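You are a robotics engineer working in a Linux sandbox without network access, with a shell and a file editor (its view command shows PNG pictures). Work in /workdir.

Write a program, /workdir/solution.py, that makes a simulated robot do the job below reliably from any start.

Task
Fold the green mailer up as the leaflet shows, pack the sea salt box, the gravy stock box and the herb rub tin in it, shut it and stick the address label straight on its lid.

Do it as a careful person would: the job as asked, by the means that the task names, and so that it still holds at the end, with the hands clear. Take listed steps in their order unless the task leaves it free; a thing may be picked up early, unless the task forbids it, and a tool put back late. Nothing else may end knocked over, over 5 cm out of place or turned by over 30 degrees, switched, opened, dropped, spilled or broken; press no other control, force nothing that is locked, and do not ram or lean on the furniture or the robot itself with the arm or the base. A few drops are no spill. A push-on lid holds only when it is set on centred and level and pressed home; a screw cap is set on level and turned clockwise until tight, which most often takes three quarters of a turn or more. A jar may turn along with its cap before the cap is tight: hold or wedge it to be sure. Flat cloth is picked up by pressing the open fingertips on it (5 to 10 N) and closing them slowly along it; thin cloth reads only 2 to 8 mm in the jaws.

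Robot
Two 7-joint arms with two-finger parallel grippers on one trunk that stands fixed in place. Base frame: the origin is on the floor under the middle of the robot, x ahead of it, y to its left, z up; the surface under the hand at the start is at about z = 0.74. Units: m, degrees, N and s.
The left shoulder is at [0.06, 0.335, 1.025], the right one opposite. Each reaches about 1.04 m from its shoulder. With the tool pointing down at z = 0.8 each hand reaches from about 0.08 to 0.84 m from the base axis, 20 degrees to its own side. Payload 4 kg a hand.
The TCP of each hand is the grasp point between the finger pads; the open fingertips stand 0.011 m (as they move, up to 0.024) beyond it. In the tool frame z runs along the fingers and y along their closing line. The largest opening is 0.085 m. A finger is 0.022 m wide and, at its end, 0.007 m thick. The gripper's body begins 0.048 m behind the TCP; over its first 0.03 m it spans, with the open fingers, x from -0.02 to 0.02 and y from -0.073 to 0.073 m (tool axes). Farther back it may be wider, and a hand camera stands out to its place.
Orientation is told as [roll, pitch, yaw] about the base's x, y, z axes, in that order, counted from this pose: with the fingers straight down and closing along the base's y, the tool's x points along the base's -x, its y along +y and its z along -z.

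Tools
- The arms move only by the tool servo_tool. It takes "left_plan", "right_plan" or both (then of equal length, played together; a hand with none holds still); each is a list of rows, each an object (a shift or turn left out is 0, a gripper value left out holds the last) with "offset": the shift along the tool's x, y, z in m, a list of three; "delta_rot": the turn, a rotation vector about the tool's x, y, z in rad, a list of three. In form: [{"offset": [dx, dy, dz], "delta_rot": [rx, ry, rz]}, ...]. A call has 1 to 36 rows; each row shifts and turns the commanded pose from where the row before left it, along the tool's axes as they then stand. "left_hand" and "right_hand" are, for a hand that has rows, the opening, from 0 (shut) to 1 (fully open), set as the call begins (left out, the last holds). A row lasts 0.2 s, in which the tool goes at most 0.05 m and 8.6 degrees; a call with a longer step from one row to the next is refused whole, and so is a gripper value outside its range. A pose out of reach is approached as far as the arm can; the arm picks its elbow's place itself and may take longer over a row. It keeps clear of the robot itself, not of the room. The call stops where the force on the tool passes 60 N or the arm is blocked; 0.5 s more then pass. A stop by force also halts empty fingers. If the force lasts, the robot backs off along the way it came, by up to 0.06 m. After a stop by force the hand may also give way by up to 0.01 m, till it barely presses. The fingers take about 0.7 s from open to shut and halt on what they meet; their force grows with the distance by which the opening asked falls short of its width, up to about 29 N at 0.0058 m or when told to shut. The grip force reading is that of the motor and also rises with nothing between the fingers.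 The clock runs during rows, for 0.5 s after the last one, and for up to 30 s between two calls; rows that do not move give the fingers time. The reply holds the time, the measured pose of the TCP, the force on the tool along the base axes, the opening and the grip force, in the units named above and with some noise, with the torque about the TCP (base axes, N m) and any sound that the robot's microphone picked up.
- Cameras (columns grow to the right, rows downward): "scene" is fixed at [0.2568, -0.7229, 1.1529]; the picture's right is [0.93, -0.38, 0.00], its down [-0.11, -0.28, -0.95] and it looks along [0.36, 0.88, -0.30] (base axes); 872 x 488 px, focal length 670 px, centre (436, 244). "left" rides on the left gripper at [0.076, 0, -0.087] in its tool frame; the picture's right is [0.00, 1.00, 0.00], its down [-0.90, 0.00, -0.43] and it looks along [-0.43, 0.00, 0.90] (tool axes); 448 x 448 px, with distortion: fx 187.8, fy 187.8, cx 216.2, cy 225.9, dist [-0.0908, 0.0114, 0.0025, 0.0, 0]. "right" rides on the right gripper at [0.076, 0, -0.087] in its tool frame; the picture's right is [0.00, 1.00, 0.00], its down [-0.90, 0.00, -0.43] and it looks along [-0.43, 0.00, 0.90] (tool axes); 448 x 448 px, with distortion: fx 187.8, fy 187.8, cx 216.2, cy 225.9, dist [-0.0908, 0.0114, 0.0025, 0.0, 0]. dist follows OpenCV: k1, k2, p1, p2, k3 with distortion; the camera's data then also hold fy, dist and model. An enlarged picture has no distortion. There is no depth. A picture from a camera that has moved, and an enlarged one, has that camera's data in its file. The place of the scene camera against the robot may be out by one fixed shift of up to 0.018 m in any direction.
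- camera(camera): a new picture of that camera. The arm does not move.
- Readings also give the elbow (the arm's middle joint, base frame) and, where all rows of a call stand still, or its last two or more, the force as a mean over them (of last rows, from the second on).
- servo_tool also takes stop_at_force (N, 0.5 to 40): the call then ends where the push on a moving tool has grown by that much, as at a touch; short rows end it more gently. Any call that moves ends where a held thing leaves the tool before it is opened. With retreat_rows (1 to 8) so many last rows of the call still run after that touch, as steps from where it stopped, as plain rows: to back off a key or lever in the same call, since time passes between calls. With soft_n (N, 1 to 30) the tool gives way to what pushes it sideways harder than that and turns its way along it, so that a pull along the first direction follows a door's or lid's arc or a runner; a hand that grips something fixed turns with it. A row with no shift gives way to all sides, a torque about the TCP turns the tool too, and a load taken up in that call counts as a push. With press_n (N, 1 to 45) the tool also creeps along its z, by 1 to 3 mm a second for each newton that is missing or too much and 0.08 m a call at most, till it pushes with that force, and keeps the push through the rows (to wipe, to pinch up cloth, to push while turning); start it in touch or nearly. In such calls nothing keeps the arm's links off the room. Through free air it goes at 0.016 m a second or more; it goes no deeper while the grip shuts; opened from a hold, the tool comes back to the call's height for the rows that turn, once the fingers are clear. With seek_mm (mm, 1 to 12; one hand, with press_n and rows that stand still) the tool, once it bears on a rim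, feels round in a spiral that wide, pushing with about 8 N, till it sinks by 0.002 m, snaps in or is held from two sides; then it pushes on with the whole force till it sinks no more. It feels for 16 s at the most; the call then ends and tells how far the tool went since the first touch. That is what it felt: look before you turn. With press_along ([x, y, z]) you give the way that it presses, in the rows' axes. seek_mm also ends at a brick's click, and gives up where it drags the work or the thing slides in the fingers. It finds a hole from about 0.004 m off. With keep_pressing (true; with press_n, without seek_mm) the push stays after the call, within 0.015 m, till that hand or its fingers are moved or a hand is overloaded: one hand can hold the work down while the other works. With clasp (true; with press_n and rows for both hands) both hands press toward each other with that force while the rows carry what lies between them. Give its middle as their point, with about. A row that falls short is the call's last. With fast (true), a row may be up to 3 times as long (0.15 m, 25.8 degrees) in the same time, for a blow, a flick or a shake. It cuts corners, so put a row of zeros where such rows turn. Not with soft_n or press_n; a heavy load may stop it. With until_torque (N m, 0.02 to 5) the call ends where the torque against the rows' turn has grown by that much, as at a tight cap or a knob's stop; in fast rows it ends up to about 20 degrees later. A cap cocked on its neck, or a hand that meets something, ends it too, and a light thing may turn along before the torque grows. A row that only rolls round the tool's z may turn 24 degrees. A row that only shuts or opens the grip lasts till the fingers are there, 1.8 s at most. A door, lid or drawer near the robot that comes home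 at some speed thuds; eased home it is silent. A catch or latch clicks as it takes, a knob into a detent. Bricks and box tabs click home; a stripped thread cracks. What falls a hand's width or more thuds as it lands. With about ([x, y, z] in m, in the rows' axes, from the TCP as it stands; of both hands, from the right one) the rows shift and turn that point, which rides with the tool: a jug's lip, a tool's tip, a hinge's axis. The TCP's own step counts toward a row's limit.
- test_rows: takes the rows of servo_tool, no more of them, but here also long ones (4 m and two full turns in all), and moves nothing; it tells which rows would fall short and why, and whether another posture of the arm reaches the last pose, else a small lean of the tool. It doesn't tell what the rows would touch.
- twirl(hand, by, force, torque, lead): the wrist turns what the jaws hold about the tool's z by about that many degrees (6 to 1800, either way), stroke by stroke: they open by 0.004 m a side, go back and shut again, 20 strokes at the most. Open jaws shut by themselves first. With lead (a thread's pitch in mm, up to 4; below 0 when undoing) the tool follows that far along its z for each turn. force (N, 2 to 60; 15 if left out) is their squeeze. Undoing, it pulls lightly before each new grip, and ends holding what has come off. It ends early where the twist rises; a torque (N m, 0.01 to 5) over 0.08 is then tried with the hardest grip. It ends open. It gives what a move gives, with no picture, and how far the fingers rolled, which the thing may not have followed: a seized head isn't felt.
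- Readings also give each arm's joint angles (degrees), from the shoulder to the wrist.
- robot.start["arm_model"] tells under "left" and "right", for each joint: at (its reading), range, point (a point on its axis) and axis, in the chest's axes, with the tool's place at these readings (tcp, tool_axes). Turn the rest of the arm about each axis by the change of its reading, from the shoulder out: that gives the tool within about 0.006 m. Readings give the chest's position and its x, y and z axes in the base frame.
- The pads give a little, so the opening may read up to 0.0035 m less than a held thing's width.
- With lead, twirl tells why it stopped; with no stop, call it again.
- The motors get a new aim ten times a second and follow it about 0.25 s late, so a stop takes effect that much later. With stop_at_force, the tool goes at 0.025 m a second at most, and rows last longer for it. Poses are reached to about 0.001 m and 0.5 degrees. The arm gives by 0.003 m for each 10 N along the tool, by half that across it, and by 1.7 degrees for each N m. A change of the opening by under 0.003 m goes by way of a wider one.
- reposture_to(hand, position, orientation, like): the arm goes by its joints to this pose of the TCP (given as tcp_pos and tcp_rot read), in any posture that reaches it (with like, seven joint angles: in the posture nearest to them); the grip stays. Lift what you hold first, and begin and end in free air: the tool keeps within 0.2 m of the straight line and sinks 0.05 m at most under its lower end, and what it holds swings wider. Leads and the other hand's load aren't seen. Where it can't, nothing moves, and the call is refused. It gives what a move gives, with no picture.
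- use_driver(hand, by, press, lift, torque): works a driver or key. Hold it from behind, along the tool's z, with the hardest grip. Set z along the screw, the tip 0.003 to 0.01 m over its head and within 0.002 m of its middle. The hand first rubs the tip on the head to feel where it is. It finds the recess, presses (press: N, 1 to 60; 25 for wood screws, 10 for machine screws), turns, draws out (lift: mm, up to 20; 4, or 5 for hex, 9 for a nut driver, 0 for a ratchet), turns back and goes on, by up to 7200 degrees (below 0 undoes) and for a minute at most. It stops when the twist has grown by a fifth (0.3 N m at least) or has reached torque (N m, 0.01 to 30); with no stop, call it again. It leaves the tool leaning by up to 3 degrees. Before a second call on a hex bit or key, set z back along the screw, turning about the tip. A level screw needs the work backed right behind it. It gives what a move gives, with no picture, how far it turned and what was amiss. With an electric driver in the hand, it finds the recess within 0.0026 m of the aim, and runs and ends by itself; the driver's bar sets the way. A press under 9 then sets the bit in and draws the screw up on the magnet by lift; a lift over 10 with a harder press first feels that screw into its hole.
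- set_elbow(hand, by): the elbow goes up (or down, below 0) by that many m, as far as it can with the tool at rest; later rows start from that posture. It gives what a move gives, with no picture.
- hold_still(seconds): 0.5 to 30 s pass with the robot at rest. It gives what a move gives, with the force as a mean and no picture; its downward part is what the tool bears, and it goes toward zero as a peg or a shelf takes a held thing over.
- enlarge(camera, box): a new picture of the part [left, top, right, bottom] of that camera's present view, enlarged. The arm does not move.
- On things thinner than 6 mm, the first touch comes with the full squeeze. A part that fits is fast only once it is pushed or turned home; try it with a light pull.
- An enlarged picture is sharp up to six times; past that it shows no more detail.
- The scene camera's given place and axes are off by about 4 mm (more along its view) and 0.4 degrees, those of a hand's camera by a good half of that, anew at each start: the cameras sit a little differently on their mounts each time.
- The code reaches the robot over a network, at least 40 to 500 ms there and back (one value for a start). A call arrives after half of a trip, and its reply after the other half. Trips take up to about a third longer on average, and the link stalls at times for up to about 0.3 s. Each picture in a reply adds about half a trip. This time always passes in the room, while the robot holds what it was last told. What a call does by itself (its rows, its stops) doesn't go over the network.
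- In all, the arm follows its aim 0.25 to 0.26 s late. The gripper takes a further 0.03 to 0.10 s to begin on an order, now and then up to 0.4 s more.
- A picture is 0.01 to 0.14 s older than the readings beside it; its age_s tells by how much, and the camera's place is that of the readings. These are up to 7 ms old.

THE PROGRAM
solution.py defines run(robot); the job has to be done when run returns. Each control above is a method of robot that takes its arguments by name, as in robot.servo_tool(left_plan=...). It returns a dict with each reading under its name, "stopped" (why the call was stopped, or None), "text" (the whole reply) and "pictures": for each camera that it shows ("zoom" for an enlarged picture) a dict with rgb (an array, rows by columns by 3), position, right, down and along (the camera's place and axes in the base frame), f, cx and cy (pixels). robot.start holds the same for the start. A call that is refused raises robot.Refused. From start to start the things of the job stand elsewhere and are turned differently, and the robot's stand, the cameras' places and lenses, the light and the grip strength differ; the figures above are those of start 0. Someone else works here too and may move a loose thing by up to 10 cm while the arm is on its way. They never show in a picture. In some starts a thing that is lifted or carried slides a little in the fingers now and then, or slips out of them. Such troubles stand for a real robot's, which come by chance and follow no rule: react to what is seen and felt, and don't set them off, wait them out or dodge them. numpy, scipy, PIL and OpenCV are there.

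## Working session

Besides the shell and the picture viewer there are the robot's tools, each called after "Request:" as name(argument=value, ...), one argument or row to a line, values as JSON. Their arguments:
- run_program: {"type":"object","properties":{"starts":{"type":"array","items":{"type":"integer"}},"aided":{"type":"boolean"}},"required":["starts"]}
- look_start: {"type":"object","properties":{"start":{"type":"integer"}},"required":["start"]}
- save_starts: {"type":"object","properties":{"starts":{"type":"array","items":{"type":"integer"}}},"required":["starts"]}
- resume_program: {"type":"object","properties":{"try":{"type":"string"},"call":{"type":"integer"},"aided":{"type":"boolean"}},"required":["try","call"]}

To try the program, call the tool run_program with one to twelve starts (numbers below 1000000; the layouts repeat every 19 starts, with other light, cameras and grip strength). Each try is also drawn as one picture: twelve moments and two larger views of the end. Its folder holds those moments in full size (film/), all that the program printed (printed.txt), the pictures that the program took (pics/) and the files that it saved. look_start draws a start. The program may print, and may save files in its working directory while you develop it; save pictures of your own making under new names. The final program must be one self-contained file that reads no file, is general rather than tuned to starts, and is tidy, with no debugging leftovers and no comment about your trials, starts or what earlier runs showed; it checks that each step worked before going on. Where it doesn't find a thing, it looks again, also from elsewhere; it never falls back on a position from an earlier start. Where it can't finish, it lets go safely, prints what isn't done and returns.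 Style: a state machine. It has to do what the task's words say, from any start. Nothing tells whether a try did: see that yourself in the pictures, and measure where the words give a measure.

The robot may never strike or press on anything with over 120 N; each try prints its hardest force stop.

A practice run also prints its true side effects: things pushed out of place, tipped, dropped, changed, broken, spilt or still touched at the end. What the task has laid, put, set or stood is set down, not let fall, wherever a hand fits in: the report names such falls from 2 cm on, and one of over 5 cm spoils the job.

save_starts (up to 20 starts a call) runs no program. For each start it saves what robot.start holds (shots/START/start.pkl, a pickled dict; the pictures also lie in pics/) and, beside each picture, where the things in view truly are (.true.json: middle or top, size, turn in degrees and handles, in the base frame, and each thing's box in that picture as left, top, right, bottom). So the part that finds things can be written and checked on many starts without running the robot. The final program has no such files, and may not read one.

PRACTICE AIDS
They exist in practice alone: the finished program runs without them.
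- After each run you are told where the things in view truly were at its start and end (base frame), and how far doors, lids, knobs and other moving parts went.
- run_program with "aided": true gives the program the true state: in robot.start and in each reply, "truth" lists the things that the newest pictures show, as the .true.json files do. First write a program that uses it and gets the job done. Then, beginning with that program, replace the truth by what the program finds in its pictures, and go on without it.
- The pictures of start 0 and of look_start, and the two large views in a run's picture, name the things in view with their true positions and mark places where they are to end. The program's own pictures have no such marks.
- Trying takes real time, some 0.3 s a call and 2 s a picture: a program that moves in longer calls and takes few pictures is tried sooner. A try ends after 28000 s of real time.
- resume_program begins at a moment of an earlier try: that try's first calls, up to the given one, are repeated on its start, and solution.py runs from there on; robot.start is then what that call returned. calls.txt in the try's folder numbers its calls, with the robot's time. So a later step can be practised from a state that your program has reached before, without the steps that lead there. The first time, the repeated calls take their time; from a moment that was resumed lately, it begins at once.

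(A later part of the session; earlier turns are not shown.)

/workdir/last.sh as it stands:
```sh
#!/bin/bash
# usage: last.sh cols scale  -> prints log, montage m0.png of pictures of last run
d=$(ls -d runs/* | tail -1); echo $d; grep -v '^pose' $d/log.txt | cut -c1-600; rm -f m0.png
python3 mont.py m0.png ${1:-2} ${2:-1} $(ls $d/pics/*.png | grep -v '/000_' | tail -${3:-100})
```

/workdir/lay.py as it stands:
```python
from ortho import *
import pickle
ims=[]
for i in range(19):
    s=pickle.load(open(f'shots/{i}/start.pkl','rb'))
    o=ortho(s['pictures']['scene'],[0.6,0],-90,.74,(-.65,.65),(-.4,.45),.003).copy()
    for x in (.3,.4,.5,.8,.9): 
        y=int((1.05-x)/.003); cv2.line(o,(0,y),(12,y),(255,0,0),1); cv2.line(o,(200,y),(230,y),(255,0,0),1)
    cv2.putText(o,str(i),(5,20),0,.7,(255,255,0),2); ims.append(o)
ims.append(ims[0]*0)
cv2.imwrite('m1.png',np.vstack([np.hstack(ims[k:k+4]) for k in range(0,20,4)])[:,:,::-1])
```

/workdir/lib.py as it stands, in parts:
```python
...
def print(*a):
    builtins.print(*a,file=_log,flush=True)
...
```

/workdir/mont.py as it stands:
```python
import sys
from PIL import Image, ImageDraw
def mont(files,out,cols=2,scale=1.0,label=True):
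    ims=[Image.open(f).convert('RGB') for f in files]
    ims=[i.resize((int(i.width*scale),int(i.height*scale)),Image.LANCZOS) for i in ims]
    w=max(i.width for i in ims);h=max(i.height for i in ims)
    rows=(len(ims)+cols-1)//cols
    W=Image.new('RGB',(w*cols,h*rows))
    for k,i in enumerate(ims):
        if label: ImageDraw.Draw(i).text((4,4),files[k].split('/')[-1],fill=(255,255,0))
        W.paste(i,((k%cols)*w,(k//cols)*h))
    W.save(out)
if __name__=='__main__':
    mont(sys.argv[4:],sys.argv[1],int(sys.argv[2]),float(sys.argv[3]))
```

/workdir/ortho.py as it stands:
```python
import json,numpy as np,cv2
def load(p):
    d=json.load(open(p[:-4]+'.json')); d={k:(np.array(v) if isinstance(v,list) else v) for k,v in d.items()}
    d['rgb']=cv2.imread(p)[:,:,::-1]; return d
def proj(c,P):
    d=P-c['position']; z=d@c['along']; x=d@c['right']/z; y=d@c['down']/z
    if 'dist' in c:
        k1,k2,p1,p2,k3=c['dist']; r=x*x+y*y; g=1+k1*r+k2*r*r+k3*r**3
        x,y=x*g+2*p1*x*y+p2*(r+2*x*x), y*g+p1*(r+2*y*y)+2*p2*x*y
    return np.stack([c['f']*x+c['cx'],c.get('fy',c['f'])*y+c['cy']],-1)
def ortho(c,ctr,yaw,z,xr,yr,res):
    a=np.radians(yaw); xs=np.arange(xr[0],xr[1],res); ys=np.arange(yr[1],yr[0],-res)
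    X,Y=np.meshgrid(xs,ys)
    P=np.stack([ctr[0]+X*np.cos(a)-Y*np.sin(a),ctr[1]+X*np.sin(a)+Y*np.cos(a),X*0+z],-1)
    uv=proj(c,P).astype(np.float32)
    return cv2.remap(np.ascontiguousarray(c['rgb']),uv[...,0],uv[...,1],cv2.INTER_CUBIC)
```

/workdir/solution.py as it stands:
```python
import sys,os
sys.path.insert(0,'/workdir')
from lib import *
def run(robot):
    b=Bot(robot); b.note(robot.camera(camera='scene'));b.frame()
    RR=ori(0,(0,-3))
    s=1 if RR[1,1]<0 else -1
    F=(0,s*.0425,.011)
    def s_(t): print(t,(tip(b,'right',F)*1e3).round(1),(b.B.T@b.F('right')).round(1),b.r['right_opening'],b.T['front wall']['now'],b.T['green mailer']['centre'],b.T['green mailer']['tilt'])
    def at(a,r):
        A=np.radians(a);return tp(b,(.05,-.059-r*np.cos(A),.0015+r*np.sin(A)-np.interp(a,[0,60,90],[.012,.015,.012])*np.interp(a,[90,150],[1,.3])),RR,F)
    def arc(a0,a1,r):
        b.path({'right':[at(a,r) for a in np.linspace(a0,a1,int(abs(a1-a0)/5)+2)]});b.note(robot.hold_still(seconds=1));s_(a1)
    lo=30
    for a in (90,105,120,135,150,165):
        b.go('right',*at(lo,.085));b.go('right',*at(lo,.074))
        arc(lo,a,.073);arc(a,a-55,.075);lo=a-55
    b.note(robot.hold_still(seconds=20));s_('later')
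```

View /workdir/m1.png

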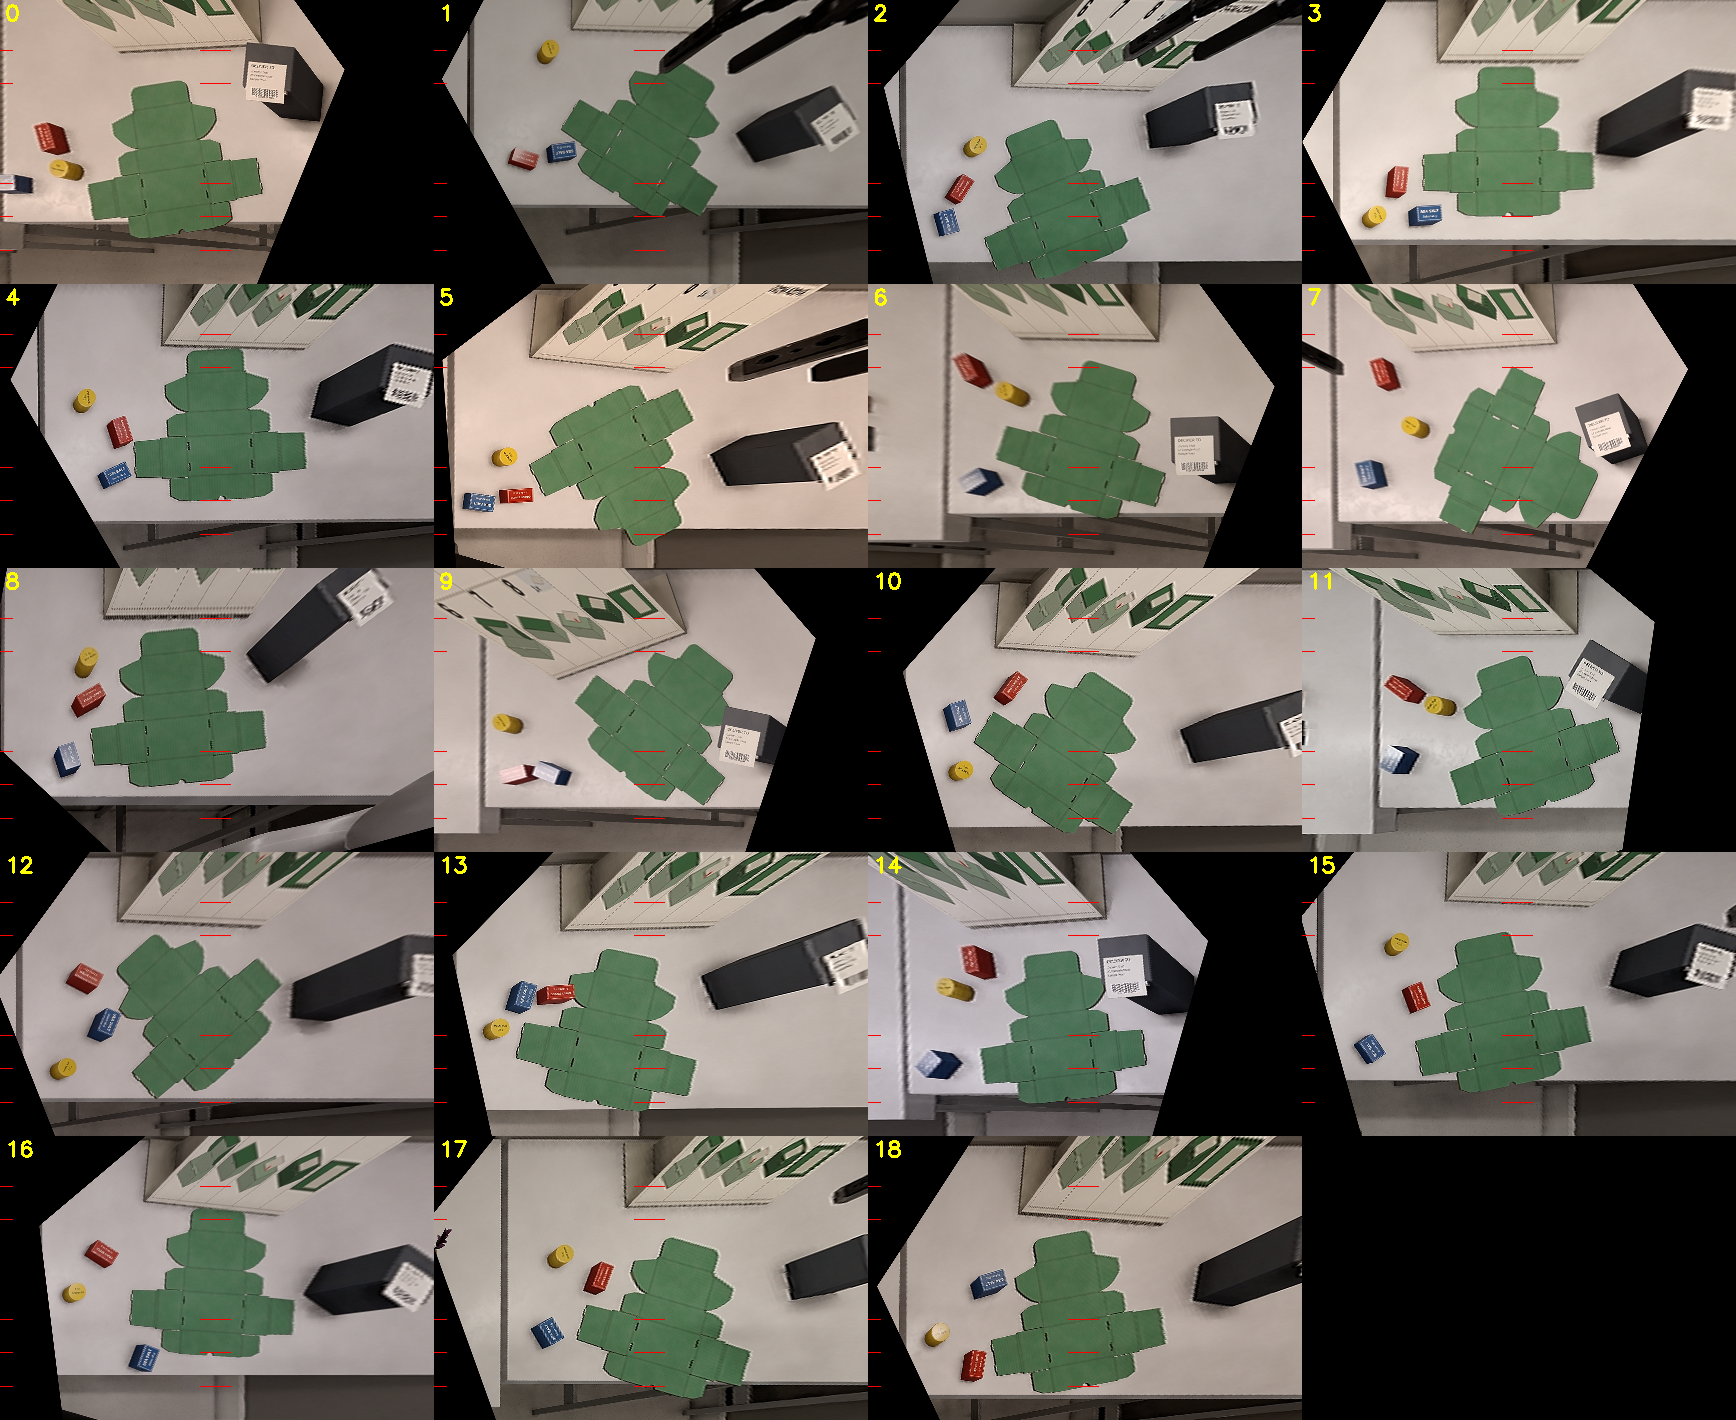

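```bash
cd /workdir; mkdir -p src
cat > src/a_head.py <<'E'
"""Fold the green mailer, pack the three goods in it, shut it and label it.

Lengths are in m and angles in degrees. The mailer's own frame has its origin on the table
under the middle of its floor, u to its right, v toward its lid and w up.
"""
from collections import namedtuple

import cv2
import numpy as np
from scipy.spatial.transform import Rotation

HANDS = ("left", "right")
OTHER = {"left": "right", "right": "left"}
SIDE = {"left": -1, "right": 1}


class Trouble(Exception):
    """A step did not work."""


def vec(*values):
    return np.array(values, float)


def cos(angle):
    return np.cos(np.radians(angle))


def sin(angle):
    return np.sin(np.radians(angle))


def turn(axis, angle):
    """The rotation matrix for a turn about a unit axis."""
    return Rotation.from_rotvec(np.radians(angle) * np.asarray(axis, float)).as_matrix()


def turn_z(angle):
    return np.array([[cos(angle), -sin(angle), 0], [sin(angle), cos(angle), 0], [0, 0, 1]])


def wrap(angle, period=360):
    return (angle + period / 2) % period - period / 2


def sweep(first, last, step):
    """Even steps from first to last, both included."""
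    return np.linspace(first, last, max(1, int(np.ceil(abs(last - first) / step))) + 1)


E
cat > src/b_arms.py <<'E'
# ---------------------------------------------------------------------------- the arms

FULL_OPENING = 0.085
PAD_HALF_WIDTH = 0.011
PAD_THICKNESS = 0.0065
FINGERS_DOWN = np.diag([-1.0, 1.0, -1.0])
MAX_YAW = 25        # the wrists turn through the 360 degrees below this

# The tool's point `tip` is to be at `point`, with the hand turned by `yaw` about the vertical
# and its wrist leaning toward the level vector `lean`, by that many degrees.
Aim = namedtuple("Aim", "point yaw lean tip")


def finger_reach(opening):
    """How far the fingertips stand beyond the TCP."""
    return np.sqrt(0.05715 ** 2 - (opening / 2 - 0.0054) ** 2) - 0.0329


def fingertips(opening=0.0, x=0.0, y=0.0):
    return vec(x, y, finger_reach(opening))


def lean_matrix(lean):
    return Rotation.from_rotvec(np.radians([-lean[1], lean[0], 0])).as_matrix()


def pose_of(aim):
    axes = lean_matrix(aim.lean) @ turn_z(aim.yaw) @ FINGERS_DOWN
    return aim.point - axes @ aim.tip, axes


def wrist_yaw(yaw):
    return MAX_YAW - (MAX_YAW - yaw) % 360


def aim_of(pose, tip):
    place, axes = pose
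    up = -axes[:, 2]
    level = np.hypot(up[0], up[1])
    lean = up[:2] * np.degrees(np.arctan2(level, up[2])) / max(level, 1e-9)
    spin = lean_matrix(lean).T @ axes @ FINGERS_DOWN
    return Aim(place + axes @ tip, wrist_yaw(np.degrees(np.arctan2(spin[1, 0], spin[0, 0]))), lean, tip)


def blend(first, last, share):
    return Aim(*(a + (b - a) * share for a, b in zip(first, last)))


def gap_between(first, last):
    """The distance and the angle between two poses."""
    angle = np.degrees(Rotation.from_matrix(first[1].T @ last[1]).magnitude())
    return np.linalg.norm(last[0] - first[0]), angle


class Arms:
    """Moves the hands through absolute aims and keeps the newest readings."""

    def __init__(self, robot):
        self.robot = robot
        self.reading = robot.start
        self.commanded = {hand: self.pose(hand) for hand in HANDS}

    def pose(self, hand):
        angles = self.reading[hand + "_tcp_rot"]
        axes = Rotation.from_euler("xyz", angles, degrees=True).as_matrix() @ FINGERS_DOWN
        return vec(*self.reading[hand + "_tcp_pos"]), axes

    def force(self, hand):
        return vec(*self.reading[hand + "_wrist_force"])

    def opening(self, hand):
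        return self.reading[hand + "_opening"]

    def tip(self, hand, tip=None):
        """Where a point of the tool is; by default the middle of the fingertips."""
        place, axes = self.pose(hand)
        return place + axes @ (fingertips(self.opening(hand)) if tip is None else tip)

    def aim(self, hand, tip=None):
        """The hand's present aim."""
        return aim_of(self.commanded[hand], fingertips(self.opening(hand)) if tip is None else tip)

    def move(self, paths, grips=None, step=0.04, **options):
        """Take each hand through its list of aims; tells whether a touch ended the move."""
        rows = self._rows(paths, step)
        left_over = len(next(iter(rows.values())))
        while left_over:
            part = {hand: poses[-left_over:][:36] for hand, poses in rows.items()}
            done, touched = self._send(part, grips or {}, options)
            if touched:
                return True
            left_over -= done
        return False

    def go(self, hand, *aims, grip=None, **options):
        return self.move({hand: aims}, None if grip is None else {hand: grip}, **options)

    def stay(self, hand, rows=3, grip=None, **options):
        """Rows that stand still: time for the fingers, and a mean force."""
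        return self.go(hand, *[self.aim(hand)] * rows, grip=grip, **options)

    def shift(self, hand, by, **options):
        aim = self.aim(hand)
        return self.go(hand, aim._replace(point=aim.point + by), **options)

    def settle(self, hand):
        """In free air, take up the steady part of the arm's error."""
        place, axes = self.commanded[hand]
        self.commanded[hand] = place + 0.7 * (self.pose(hand)[0] - place), axes

    def press(self, hand, force, along=(0, 0, -1), rows=5, keep=True):
        """Creep until the hand pushes with that force, and keep pushing."""
        along = (self.commanded[hand][1].T @ vec(*along)).tolist()
        self.stay(hand, rows, press_n=force, press_along=along, **({"keep_pressing": True} if keep else {}))

    def _rows(self, paths, step):
        """The pose after each row. Hands with equally many aims pass them together."""
        legs = {}
        for hand, aims in paths.items():
            last = self.aim(hand, aims[0].tip)
            if abs(last.yaw - aims[0].yaw) > 350:
                last = last._replace(yaw=aims[0].yaw + wrap(last.yaw - aims[0].yaw))
            legs[hand] = []
            for aim in aims:
                probes = [pose_of(blend(last, aim, share)) for share in np.linspace(0, 1, 7)]
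                length, angle = 6 * np.max([gap_between(*pair) for pair in zip(probes, probes[1:])], 0)
                legs[hand].append((last, aim, max(1, int(np.ceil(max(length / step, angle / 8))))))
                last = aim
        if len({len(leg) for leg in legs.values()}) == 1:
            counts = np.max([[count for _, _, count in leg] for leg in legs.values()], 0)
            legs = {hand: [(a, b, n) for (a, b, _), n in zip(leg, counts)] for hand, leg in legs.items()}
        rows = {hand: [pose_of(blend(a, b, k / n)) for a, b, n in leg for k in range(1, n + 1)]
                for hand, leg in legs.items()}
        longest = max(map(len, rows.values()))
        return {hand: poses + poses[-1:] * (longest - len(poses)) for hand, poses in rows.items()}

    def _send(self, rows, grips, options):
        """One call; tells how many rows are done and whether a touch ended it."""
        call = dict(options)
        for hand, poses in rows.items():
            place, axes = self.commanded[hand]
            call[hand + "_plan"] = plan = []
            for next_place, next_axes in poses:
                offset = axes.T @ (next_place - place)
                spin = Rotation.from_matrix(axes.T @ next_axes).as_rotvec()
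                offset *= min(1, 0.0499 / max(np.linalg.norm(offset), 1e-9))
                spin *= min(1, 0.1495 / max(np.linalg.norm(spin), 1e-9))
                plan.append({"offset": offset.round(6).tolist(), "delta_rot": spin.round(6).tolist()})
                place, axes = place + axes @ offset, axes @ Rotation.from_rotvec(spin).as_matrix()
            self.commanded[hand] = place, axes
            if hand in grips:
                call[hand + "_hand"] = float(np.clip(grips[hand] / FULL_OPENING, 0, 1))
        self.reading = self.robot.servo_tool(**call)
        stopped = self.reading["stopped"] or ""
        short = "out of reach" in self.reading["text"]
        for hand in rows:
            if stopped or short or "press_n" in options:
                wanted, self.commanded[hand] = self.commanded[hand], self.pose(hand)
                distance, angle = gap_between(wanted, self.commanded[hand])
                if short and not stopped and (distance > 0.012 or angle > 5):
                    raise Trouble(f"the {hand} hand could not reach its aim")
        count = len(next(iter(rows.values())))
        if "as much as was asked" in stopped:
            return count, True
        if "left the tool" in stopped:
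            gaps = [[gap_between(pose, self.pose(hand)) for pose in poses] for hand, poses in rows.items()]
            return int(np.argmin((np.array(gaps) @ [1, 0.002]).sum(0))), False
        if stopped:
            raise Trouble("the arm was stopped: " + stopped)
        return count, False


E
cat > src/c_box.py <<'E'
# ---------------------------------------------------------------------------- the mailer

CARD = 0.003
HINGE_W = CARD / 2
HALF_LENGTH = 0.0983        # to the creases of the side walls
HALF_WIDTH = 0.059          # to the creases of the front and back walls
WALL = 0.073
EAR_HINGE, EAR = 0.095, 0.056
WALL_TOP, INNER_WALL = 0.0068, 0.072
LID, TUCK = 0.115, 0.066
WING_HINGE, WING = 0.087, 0.066


class Frame:
    """A place on the table with a turn about the vertical."""

    def __init__(self, x, y, z, yaw):
        self.origin, self.yaw, self.axes = vec(x, y, z), yaw, turn_z(yaw)

    def to_base(self, point):
        return self.origin + np.asarray(point, float) @ self.axes.T

    def to_local(self, point):
        return (np.asarray(point, float) - self.origin) @ self.axes

    def aim(self, point, camera, lean=(0, 0), tip=None):
        """An aim in this frame; `camera` is the direction in which the hand's camera stands out."""
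        return Aim(self.to_base(point), wrist_yaw(self.yaw + camera + 180), self.axes[:2, :2] @ vec(*lean),
                   fingertips() if tip is None else tip)


TO_RIGHT, TO_BACK, TO_LEFT, TO_FRONT = 0, 90, 180, 270
OUTWARD = {"left": TO_LEFT, "right": TO_RIGHT}


E
cat > src/f_fold.py <<'E'
# ---------------------------------------------------------------------------- folding

class Folder:
    def __init__(self, arms):
        self.arms = arms

    def travel(self, aims, height, grips=None):
        """Up to a clear height, across, and down to each hand's aim."""
        paths = {}
        for hand, aim in aims.items():
            now = self.arms.aim(hand, aim.tip)
            top = self.box.origin[2] + height
            paths[hand] = [now._replace(point=vec(*now.point[:2], max(top, now.point[2]))),
                           aim._replace(point=vec(*aim.point[:2], max(top, aim.point[2]))), aim]
        if grips:
            self.arms.move({hand: path[:1] for hand, path in paths.items()})
            paths = {hand: path[1:] for hand, path in paths.items()}
        self.arms.move(paths, grips)
        for hand in aims:
            self.arms.settle(hand)

    def pin(self, hand, u, lean, height, force=35, opening=0.07):
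        """Hold the flat card down with two fingertips."""
        tip = fingertips(opening, x=PAD_HALF_WIDTH)
        aim = self.box.aim((u, 0, CARD + 0.006), OUTWARD[hand], (SIDE[hand] * lean, 0), tip)
        self.travel({hand: aim}, height, {hand: opening})
        self.arms.press(hand, force, rows=7)

    def lift_edge(self, hand, hinge, outward, length, squeeze, angle, camera, height):
        """Press a fingertip against the edge of a flat panel and swing the panel up by friction."""
        arms, box = self.arms, self.box
        hinge, outward = vec(*hinge, 0), vec(*outward, 0)
        facing = 1 if outward @ vec(cos(camera), sin(camera), 0) < 0 else -1
        tip = fingertips(x=facing * PAD_HALF_WIDTH)

        def at(out, w):
            return box.aim(hinge + outward * out + vec(0, 0, w), camera, tip=tip)

        self.travel({hand: at(length + 0.008, 0.008)}, height, {hand: 0})
        if not arms.go(hand, at(length + 0.008, -0.006), step=0.003, stop_at_force=3):
            raise Trouble("no table under the fingertip")
        floor = box.to_local(arms.tip(hand, tip))[2] - 0.0012
        arms.go(hand, at(length + 0.007, floor), at(length - squeeze, floor), step=0.004)
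        self.note("pushed")
        path = []
        for a in sweep(0, angle, 4):
            radius = length - squeeze * np.interp(a, [0, 30, 60], [1, 0.9, 0.5])
            path.append(at(radius * cos(a) + HINGE_W * sin(a), floor + radius * sin(a)))
        arms.go(hand, *path, step=0.012)
        self.note("lifted")
        arms.go(hand, *[at((length + 0.002) * cos(a) + 0.002, length * sin(a) - 0.008) for a in sweep(angle, 18, 6)])
        self.note("released")

    def overfold(self, hand, side, length, u, camera, angle=160):
        """Push a raised wall far past upright, so that it springs back to upright."""
        arms, box = self.arms, self.box
        facing = 1 if side * sin(camera) < 0 else -1
        tip = fingertips(x=facing * PAD_HALF_WIDTH)

        def on_face(a, radius, drop=0.0, lean=0):
            out = radius * cos(a) + HINGE_W * sin(a)
            w = HINGE_W + radius * sin(a) - HINGE_W * cos(a) - drop
            return box.aim((u, side * (HALF_WIDTH + out), w), camera, (0, side * lean), tip)

        overlap = 0.02 if length > WALL else 0.014
        arms.go(hand, on_face(18, length + 0.008, overlap * 0.8))
        path = [on_face(a, length, overlap) for a in sweep(24, 90, 6)]
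        path += [on_face(a, length - overlap) for a in sweep(96, 124, 6)]
        arms.go(hand, *path, step=0.025)
        self.note("124")
        arms.go(hand, on_face(124, 0.06), *[on_face(a, 0.06) for a in sweep(127, angle + 4, 4)], step=0.02)
        self.note("over")
        arms.go(hand, *[on_face(a, 0.06) for a in sweep(angle, 100, 8)], on_face(90, 0.06, lean=10), on_face(60, 0.07, lean=20))
        self.note("back")

    def raise_walls(self):
        self.pin("left", -0.05, 20, 0.1)
        self.lift_edge("right", (0.02, HALF_WIDTH), (0, 1), WALL + LID + TUCK, 0.006, 62, TO_BACK, 0.1)
        self.locate()
        self.lift_edge("right", (0.05, -HALF_WIDTH), (0, -1), WALL, 0.010, 62, TO_FRONT, 0.22)

    def set_walls(self):
        self.pin("left", -0.215, 25, 0.12)
        self.locate()
        length = WALL + LID + TUCK
        self.travel({"right": self.box.aim((0.02, HALF_WIDTH + length + 0.01, 0.1), TO_BACK)}, 0.22)
        self.overfold("right", 1, length, 0.02, TO_BACK)
        self.locate()
        box = self.box
        self.arms.go("right", box.aim((0.1, 0.16, 0.2), TO_BACK), box.aim((0.24, 0.16, 0.2), TO_BACK), box.aim((0.24, -0.1, 0.16), TO_BACK),
                     box.aim((0.1, -0.15, 0.12), TO_FRONT), box.aim((0.03, -0.15, 0.1), TO_FRONT))
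        self.overfold("right", -1, WALL, 0.03, TO_FRONT)
        self.locate()


E
cat > dev.py <<'E'
# ---- dev shim
import builtins,time
np.set_printoptions(precision=4,suppress=True,linewidth=220)
_log=open('log.txt','w')
def log(*a): builtins.print(*a,file=_log,flush=True)
SHORT={'back wall':'B','front wall':'F','lid':'L','tuck flap':'T','left back ear':'lbe','left front ear':'lfe','right back ear':'rbe','right front ear':'rfe','left outer wall':'lo','left wall top':'lt','left inner wall':'li','right outer wall':'ro','right wall top':'rt','right inner wall':'ri','left lid wing':'lw','right lid wing':'rw'}
class Spy:
    def __init__(s,robot): s.r=robot;s.start=robot.start;s.Refused=robot.Refused;s.T={};s.fresh=set();s.n=0;s.see(robot.start);s.sc=(robot.start.get('pictures') or {}).get('scene')
    def see(s,r):
        if r.get('truth'): s.fresh=set()
        for t in r.get('truth') or []:
            n=t['name'].replace('green mailer ','');s.T[n]=t;s.fresh.add(n)
    def __getattr__(s,name):
        def f(**kw):
            r=getattr(s.r,name)(**kw);s.see(r);s.n+=1
            if name not in('camera','enlarge'):
                extra=[l for l in r['text'].split('\n') if not l.startswith(('clock','left_','right_','chest','left joints allow','right joints allow','truth')) and 'as much as was asked' not in l]
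                if extra: log('   >>',s.n,' | '.join(extra)[:260])
            return r
        return f
class DevMixin:
    def locate(s,*a,**k):
        m=s.arms.robot.T['green mailer'];s.box=Frame(m['centre'][0],m['centre'][1],.74,m['yaw'])
    def note(s,tag,hands=HANDS,joints=False):
        sp=s.arms.robot;m=sp.T.get('green mailer');out=[f"{tag} #{sp.n} t{s.arms.reading['clock']:.0f}"]
        for h in hands:
            out.append(f"{h[0]}{(s.box.to_local(s.arms.tip(h))*1e3).round().astype(int).tolist()} F{(s.arms.force(h)@s.box.axes).round(1).tolist()} o{s.arms.opening(h)*1e3:.0f}".replace(', ',','))
            if joints: out.append(str(np.round(s.arms.reading[h+'_joint angles']).astype(int).tolist()).replace(' ',''))
        if m: out.append(f"box{(s.box.to_local(m['centre'])*1e3).round().astype(int).tolist()} y{m['yaw']-s.box.yaw:.0f} t{m['tilt']}".replace(', ',','))
        out.append(' '.join(f"{v}{'=' if k in sp.fresh else '~'}{sp.T[k]['now']:.0f}" for k,v in SHORT.items() if k in sp.T and abs(sp.T[k]['now'])>1.5))
        log(*out)
    def snap(s,P=(0,0,.06),size=.25):
        sp=s.arms.robot
        if sp.sc is None: sp.sc=sp.camera(camera='scene')['pictures']['scene']
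        c=sp.sc;d=s.box.to_base(P)-c['position'];z=d@c['along'];u=c['f']*(d@c['right'])/z+c['cx'];v=c['f']*(d@c['down'])/z+c['cy'];w=size*c['f']/z;h=w*488/872
        sp.enlarge(camera='scene',box=[int(max(0,u-w)),int(max(0,v-h)),int(min(872,u+w)),int(min(488,v+h))])
E
cat > build.py <<'E'
#!/usr/bin/env python3
import sys,glob
s=''.join(open(f).read() for f in sorted(glob.glob('/workdir/src/*.py')))
if sys.argv[1]!='final': s+=open('/workdir/dev.py').read()+open('/workdir/'+(sys.argv[2] if len(sys.argv)>2 else 'exp.py')).read()
compile(s,'s','exec');open('/workdir/solution.py','w').write(s.rstrip()+'\n')
E
chmod +x build.py
cat > exp.py <<'E'
class D(DevMixin,Folder): pass
def run(robot):
    d=D(Arms(Spy(robot)));a=d.arms;d.locate()
    try:
        d.travel({'left':d.box.aim((-.135,0,CARD+.006),TO_LEFT,tip=fingertips(.085))},.1,{'left':.085})
        a.press('left',12);d.note('press',joints=True)
        goal=Frame(.46,.04,.74,-90)
        tip=fingertips(.085);now=a.aim('left',tip)
        g=goal.aim((-.135,0,0),TO_LEFT,tip=tip);g.point[2]=now.point[2]
        a.go('left',g._replace(yaw=g.yaw-15),press_n=12,step=.015);d.note('drag')
        g.point[2]=a.aim('left',tip).point[2]
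        a.go('left',g,press_n=12,step=.015);d.note('drag')
        a.shift('left',vec(0,0,.02));d.locate();log(d.box.origin,d.box.yaw)
        d.raise_walls();d.snap();d.note('raised',joints=True)
        d.set_walls();d.snap();d.note('set',joints=True)
    except Trouble as e: log('TROUBLE',e);d.snap();d.note('end',joints=True)
E
./build.py dev
```

```text
(no output)
```

Request:
run_program(
  starts=[4],
  aided=true,
)

```text
start 4: the program ran to its end; ended at 19 s after 12 calls; force stops 0; side effects: kit box is still touched; picture: runs/017_start4/film.png
truly, at the start (base frame, m): green mailer middle [0.52, 0.013, 0.741], turned -88.0 degrees; sea salt box middle [0.458, 0.334, 0.749], turned -66.0 degrees; green mailer inside top [0.524, 0.013, 0.743], turned -88.0 degrees; gravy stock box middle [0.584, 0.317, 0.748], turned -162.0 degrees; herb rub tin middle [0.677, 0.42, 0.749], turned -176.0 degrees; address label middle [0.627, -0.317, 0.815], turned -104.0 degrees; green mailer right wall top middle [0.527, -0.162, 0.741], turned to 0.0 degrees (shut 90.0, open 0.0); green mailer right outer wall middle [0.526, -0.122, 0.741], turned to -0.0 degrees (shut 90.0, open 0.0); green mailer right inner wall middle [0.529, -0.201, 0.741], turned to 0.0 degrees (shut 90.0, open 0.0); green mailer right front ear middle [0.431, -0.112, 0.741], turned to -0.0 degrees (shut 90.0, open 0.0); green mailer right back ear middle [0.619, -0.104, 0.741], turned to 0.0 degrees (shut 90.0, open 0.0); label feeder middle [0.663, -0.326, 0.777], turned -104.0 degrees; green mailer front wall middle [0.425, 0.009, 0.741], turned to -0.0 degrees (shut 90.0, open 0.0); green mailer back wall middle [0.616, 0.017, 0.741], turned to -0.0 degrees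 (shut 90.0, open 0.0); green mailer right lid wing middle [0.714, -0.093, 0.741], turned to 0.0 degrees (shut 90.0, open 0.0); green mailer left inner wall middle [0.511, 0.227, 0.741], turned to 0.0 degrees (shut 90.0, open 0.0)
truly, at the end (base frame, m): green mailer middle [0.51, 0.028, 0.741], turned -81.0 degrees; sea salt box middle [0.458, 0.334, 0.749], turned -66.0 degrees; green mailer inside top [0.514, 0.028, 0.743], turned -81.0 degrees; gravy stock box middle [0.584, 0.317, 0.748], turned -162.0 degrees; herb rub tin middle [0.677, 0.42, 0.749], turned -176.0 degrees; address label middle [0.627, -0.317, 0.815], turned -104.0 degrees; green mailer left outer wall middle [0.489, 0.161, 0.742], turned to 0.2 degrees (shut 90.0, open 0.0); green mailer back wall middle [0.604, 0.043, 0.741], turned to 0.0 degrees (shut 90.0, open 0.0); green mailer front wall middle [0.415, 0.013, 0.742], turned to 0.1 degrees (shut 90.0, open 0.0); green mailer left back ear middle [0.584, 0.162, 0.742], turned to 0.2 degrees (shut 90.0, open 0.0); green mailer left front ear middle [0.398, 0.133, 0.742], turned to 0.9 degrees (shut 90.0, open 0.0); green mailer left wall top middle [0.483, 0.201, 0.742], turned to 0.8 degrees (shut 90.0, open 0.0); green mailer left inner wall middle [0.477, 0.239, 0.742], turned to 0.1 degrees (shut 90.0, open 0.0); green mailer right outer wall middle [0.53, -0.106, 0.741], turned to 0.0 degrees (shut 90.0, open 0.0); green mailer right back ear middle [0.621, -0.078, 0.742], turned to 0.0 degrees (shut 90.0, open 0.0); green mailer lid middle [0.697, 0.057, 0.742], turned to -0.0 degrees (shut 90.0, open 0.0)
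truly, parts that move: green mailer right wall top turns from 90 (shut) to 0 (open) degrees: 0 at the start, 0 to 0 on the way, -0 at the end; green mailer right outer wall turns from 90 (shut) to 0 (open) degrees: -0 at the start, -0 to -0 on the way, 0 at the end; green mailer right inner wall turns from 90 (shut) to 0 (open) degrees: 0 at the start, 0 to 0 on the way, 0 at the end; green mailer right front ear turns from 90 (shut) to 0 (open) degrees: -0 at the start, -0 to -0 on the way, 0 at the end; green mailer right back ear turns from 90 (shut) to 0 (open) degrees: 0 at the start, 0 to 0 on the way, 0 at the end; green mailer front wall turns from 90 (shut) to 0 (open) degrees: -0 at the start, -0 to 0.1 on the way, 0.1 at the end; green mailer back wall turns from 90 (shut) to 0 (open) degrees: -0 at the start, -0 to -0 on the way, 0 at the end; green mailer right lid wing turns from 90 (shut) to 0 (open) degrees: 0 at the start, 0 to 0 on the way, 0 at the end
```

```bash
cd /workdir; ./last.sh 2 .7 2>/dev/null
```

```text
runs/017_start4
press #3 t6 l[-134,-3,3] F[-0.5,-3.1,12.6] o86 [39,48,27,99,-32,41,-87] r[172,-7,277] F[-0.1,1.3,0.1] o85 [-1,30,-37,76,18,80,145] box[0,0,1] y0 t0 
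drag #4 t7 l[-162,-48,2] F[1.1,4.2,9.0] o86 r[172,-7,277] F[-0.2,-0.4,-0.1] o85 box[-10,-21,1] y0 t0 
drag #5 t8 l[-163,-56,2] F[3.2,3.2,11.1] o86 r[172,-7,277] F[-0.2,0.0,0.2] o85 box[-14,-10,1] y7 t0 
[0.51  0.028 0.74 ] -81.0
   >> 11 right hand out of reach, approached as far as the arm can: row 13 (row 13: joint 4 at its end (1 is at the shoulder); short by 0.017 m and 6.0 degrees)
TROUBLE the right hand could not reach its aim
end #12 t19 l[-44,1,6] F[-3.5,-2.9,35.0] o74 [28,46,14,104,-55,35,-72] r[86,173,172] F[0.7,0.4,0.1] o0 [25,72,-12,1,12,106,60] box[0,0,1] y0 t0 
```

View /workdir/m0.png

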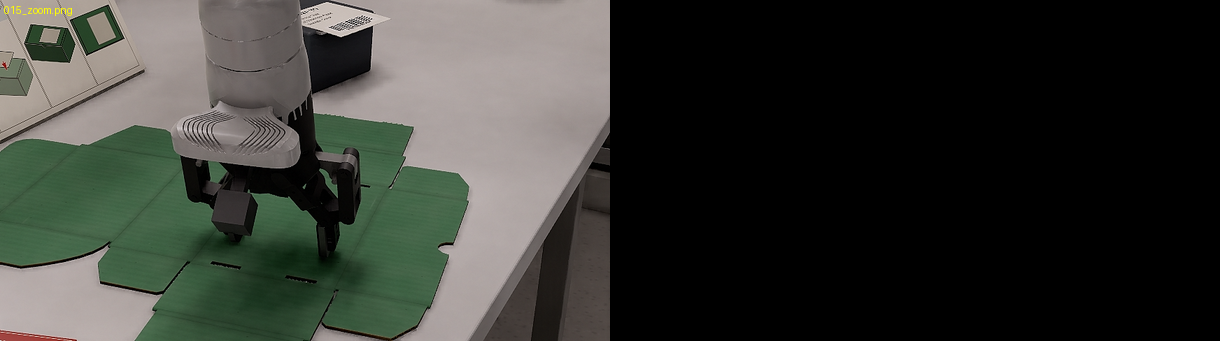

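```bash
cd /workdir && ls && cat build.py && cat dev.py && cat exp.py
```

```text
__pycache__
build.py
dev.py
exp.py
geo0.py
last.sh
lay.py
lib.py
m0.png
m1.png
mont.py
ortho.py
pics
runs
shots
solution.py
src
start0
#!/usr/bin/env python3
import sys,glob
s=''.join(open(f).read() for f in sorted(glob.glob('/workdir/src/*.py')))
if sys.argv[1]!='final': s+=open('/workdir/dev.py').read()+open('/workdir/'+(sys.argv[2] if len(sys.argv)>2 else 'exp.py')).read()
compile(s,'s','exec');open('/workdir/solution.py','w').write(s.rstrip()+'\n')
# ---- dev shim
import builtins,time
np.set_printoptions(precision=4,suppress=True,linewidth=220)
_log=open('log.txt','w')
def log(*a): builtins.print(*a,file=_log,flush=True)
SHORT={'back wall':'B','front wall':'F','lid':'L','tuck flap':'T','left back ear':'lbe','left front ear':'lfe','right back ear':'rbe','right front ear':'rfe','left outer wall':'lo','left wall top':'lt','left inner wall':'li','right outer wall':'ro','right wall top':'rt','right inner wall':'ri','left lid wing':'lw','right lid wing':'rw'}
class Spy:
    def __init__(s,robot): s.r=robot;s.start=robot.start;s.Refused=robot.Refused;s.T={};s.fresh=set();s.n=0;s.see(robot.start);s.sc=(robot.start.get('pictures') or {}).get('scene')
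    def see(s,r):
        if r.get('truth'): s.fresh=set()
        for t in r.get('truth') or []:
            n=t['name'].replace('green mailer ','');s.T[n]=t;s.fresh.add(n)
    def __getattr__(s,name):
        def f(**kw):
            r=getattr(s.r,name)(**kw);s.see(r);s.n+=1
            if name not in('camera','enlarge'):
                extra=[l for l in r['text'].split('\n') if not l.startswith(('clock','left_','right_','chest','left joints allow','right joints allow','truth')) and 'as much as was asked' not in l]
                if extra: log('   >>',s.n,' | '.join(extra)[:260])
            return r
        return f
class DevMixin:
    def locate(s,*a,**k):
        m=s.arms.robot.T['green mailer'];s.box=Frame(m['centre'][0],m['centre'][1],.74,m['yaw'])
    def note(s,tag,hands=HANDS,joints=False):
        sp=s.arms.robot;m=sp.T.get('green mailer');out=[f"{tag} #{sp.n} t{s.arms.reading['clock']:.0f}"]
        for h in hands:
            out.append(f"{h[0]}{(s.box.to_local(s.arms.tip(h))*1e3).round().astype(int).tolist()} F{(s.arms.force(h)@s.box.axes).round(1).tolist()} o{s.arms.opening(h)*1e3:.0f}".replace(', ',','))
            if joints: out.append(str(np.round(s.arms.reading[h+'_joint angles']).astype(int).tolist()).replace(' ',''))
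        if m: out.append(f"box{(s.box.to_local(m['centre'])*1e3).round().astype(int).tolist()} y{m['yaw']-s.box.yaw:.0f} t{m['tilt']}".replace(', ',','))
        out.append(' '.join(f"{v}{'=' if k in sp.fresh else '~'}{sp.T[k]['now']:.0f}" for k,v in SHORT.items() if k in sp.T and abs(sp.T[k]['now'])>1.5))
        log(*out)
    def snap(s,P=(0,0,.06),size=.25):
        sp=s.arms.robot
        if sp.sc is None: sp.sc=sp.camera(camera='scene')['pictures']['scene']
        c=sp.sc;d=s.box.to_base(P)-c['position'];z=d@c['along'];u=c['f']*(d@c['right'])/z+c['cx'];v=c['f']*(d@c['down'])/z+c['cy'];w=size*c['f']/z;h=w*488/872
        sp.enlarge(camera='scene',box=[int(max(0,u-w)),int(max(0,v-h)),int(min(872,u+w)),int(min(488,v+h))])
class D(DevMixin,Folder): pass
def run(robot):
    d=D(Arms(Spy(robot)));a=d.arms;d.locate()
    try:
        d.travel({'left':d.box.aim((-.135,0,CARD+.006),TO_LEFT,tip=fingertips(.085))},.1,{'left':.085})
        a.press('left',12);d.note('press',joints=True)
        goal=Frame(.46,.04,.74,-90)
        tip=fingertips(.085);now=a.aim('left',tip)
        g=goal.aim((-.135,0,0),TO_LEFT,tip=tip);g.point[2]=now.point[2]
        a.go('left',g._replace(yaw=g.yaw-15),press_n=12,step=.015);d.note('drag')
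        g.point[2]=a.aim('left',tip).point[2]
        a.go('left',g,press_n=12,step=.015);d.note('drag')
        a.shift('left',vec(0,0,.02));d.locate();log(d.box.origin,d.box.yaw)
        d.raise_walls();d.snap();d.note('raised',joints=True)
        d.set_walls();d.snap();d.note('set',joints=True)
    except Trouble as e: log('TROUBLE',e);d.snap();d.note('end',joints=True)
```

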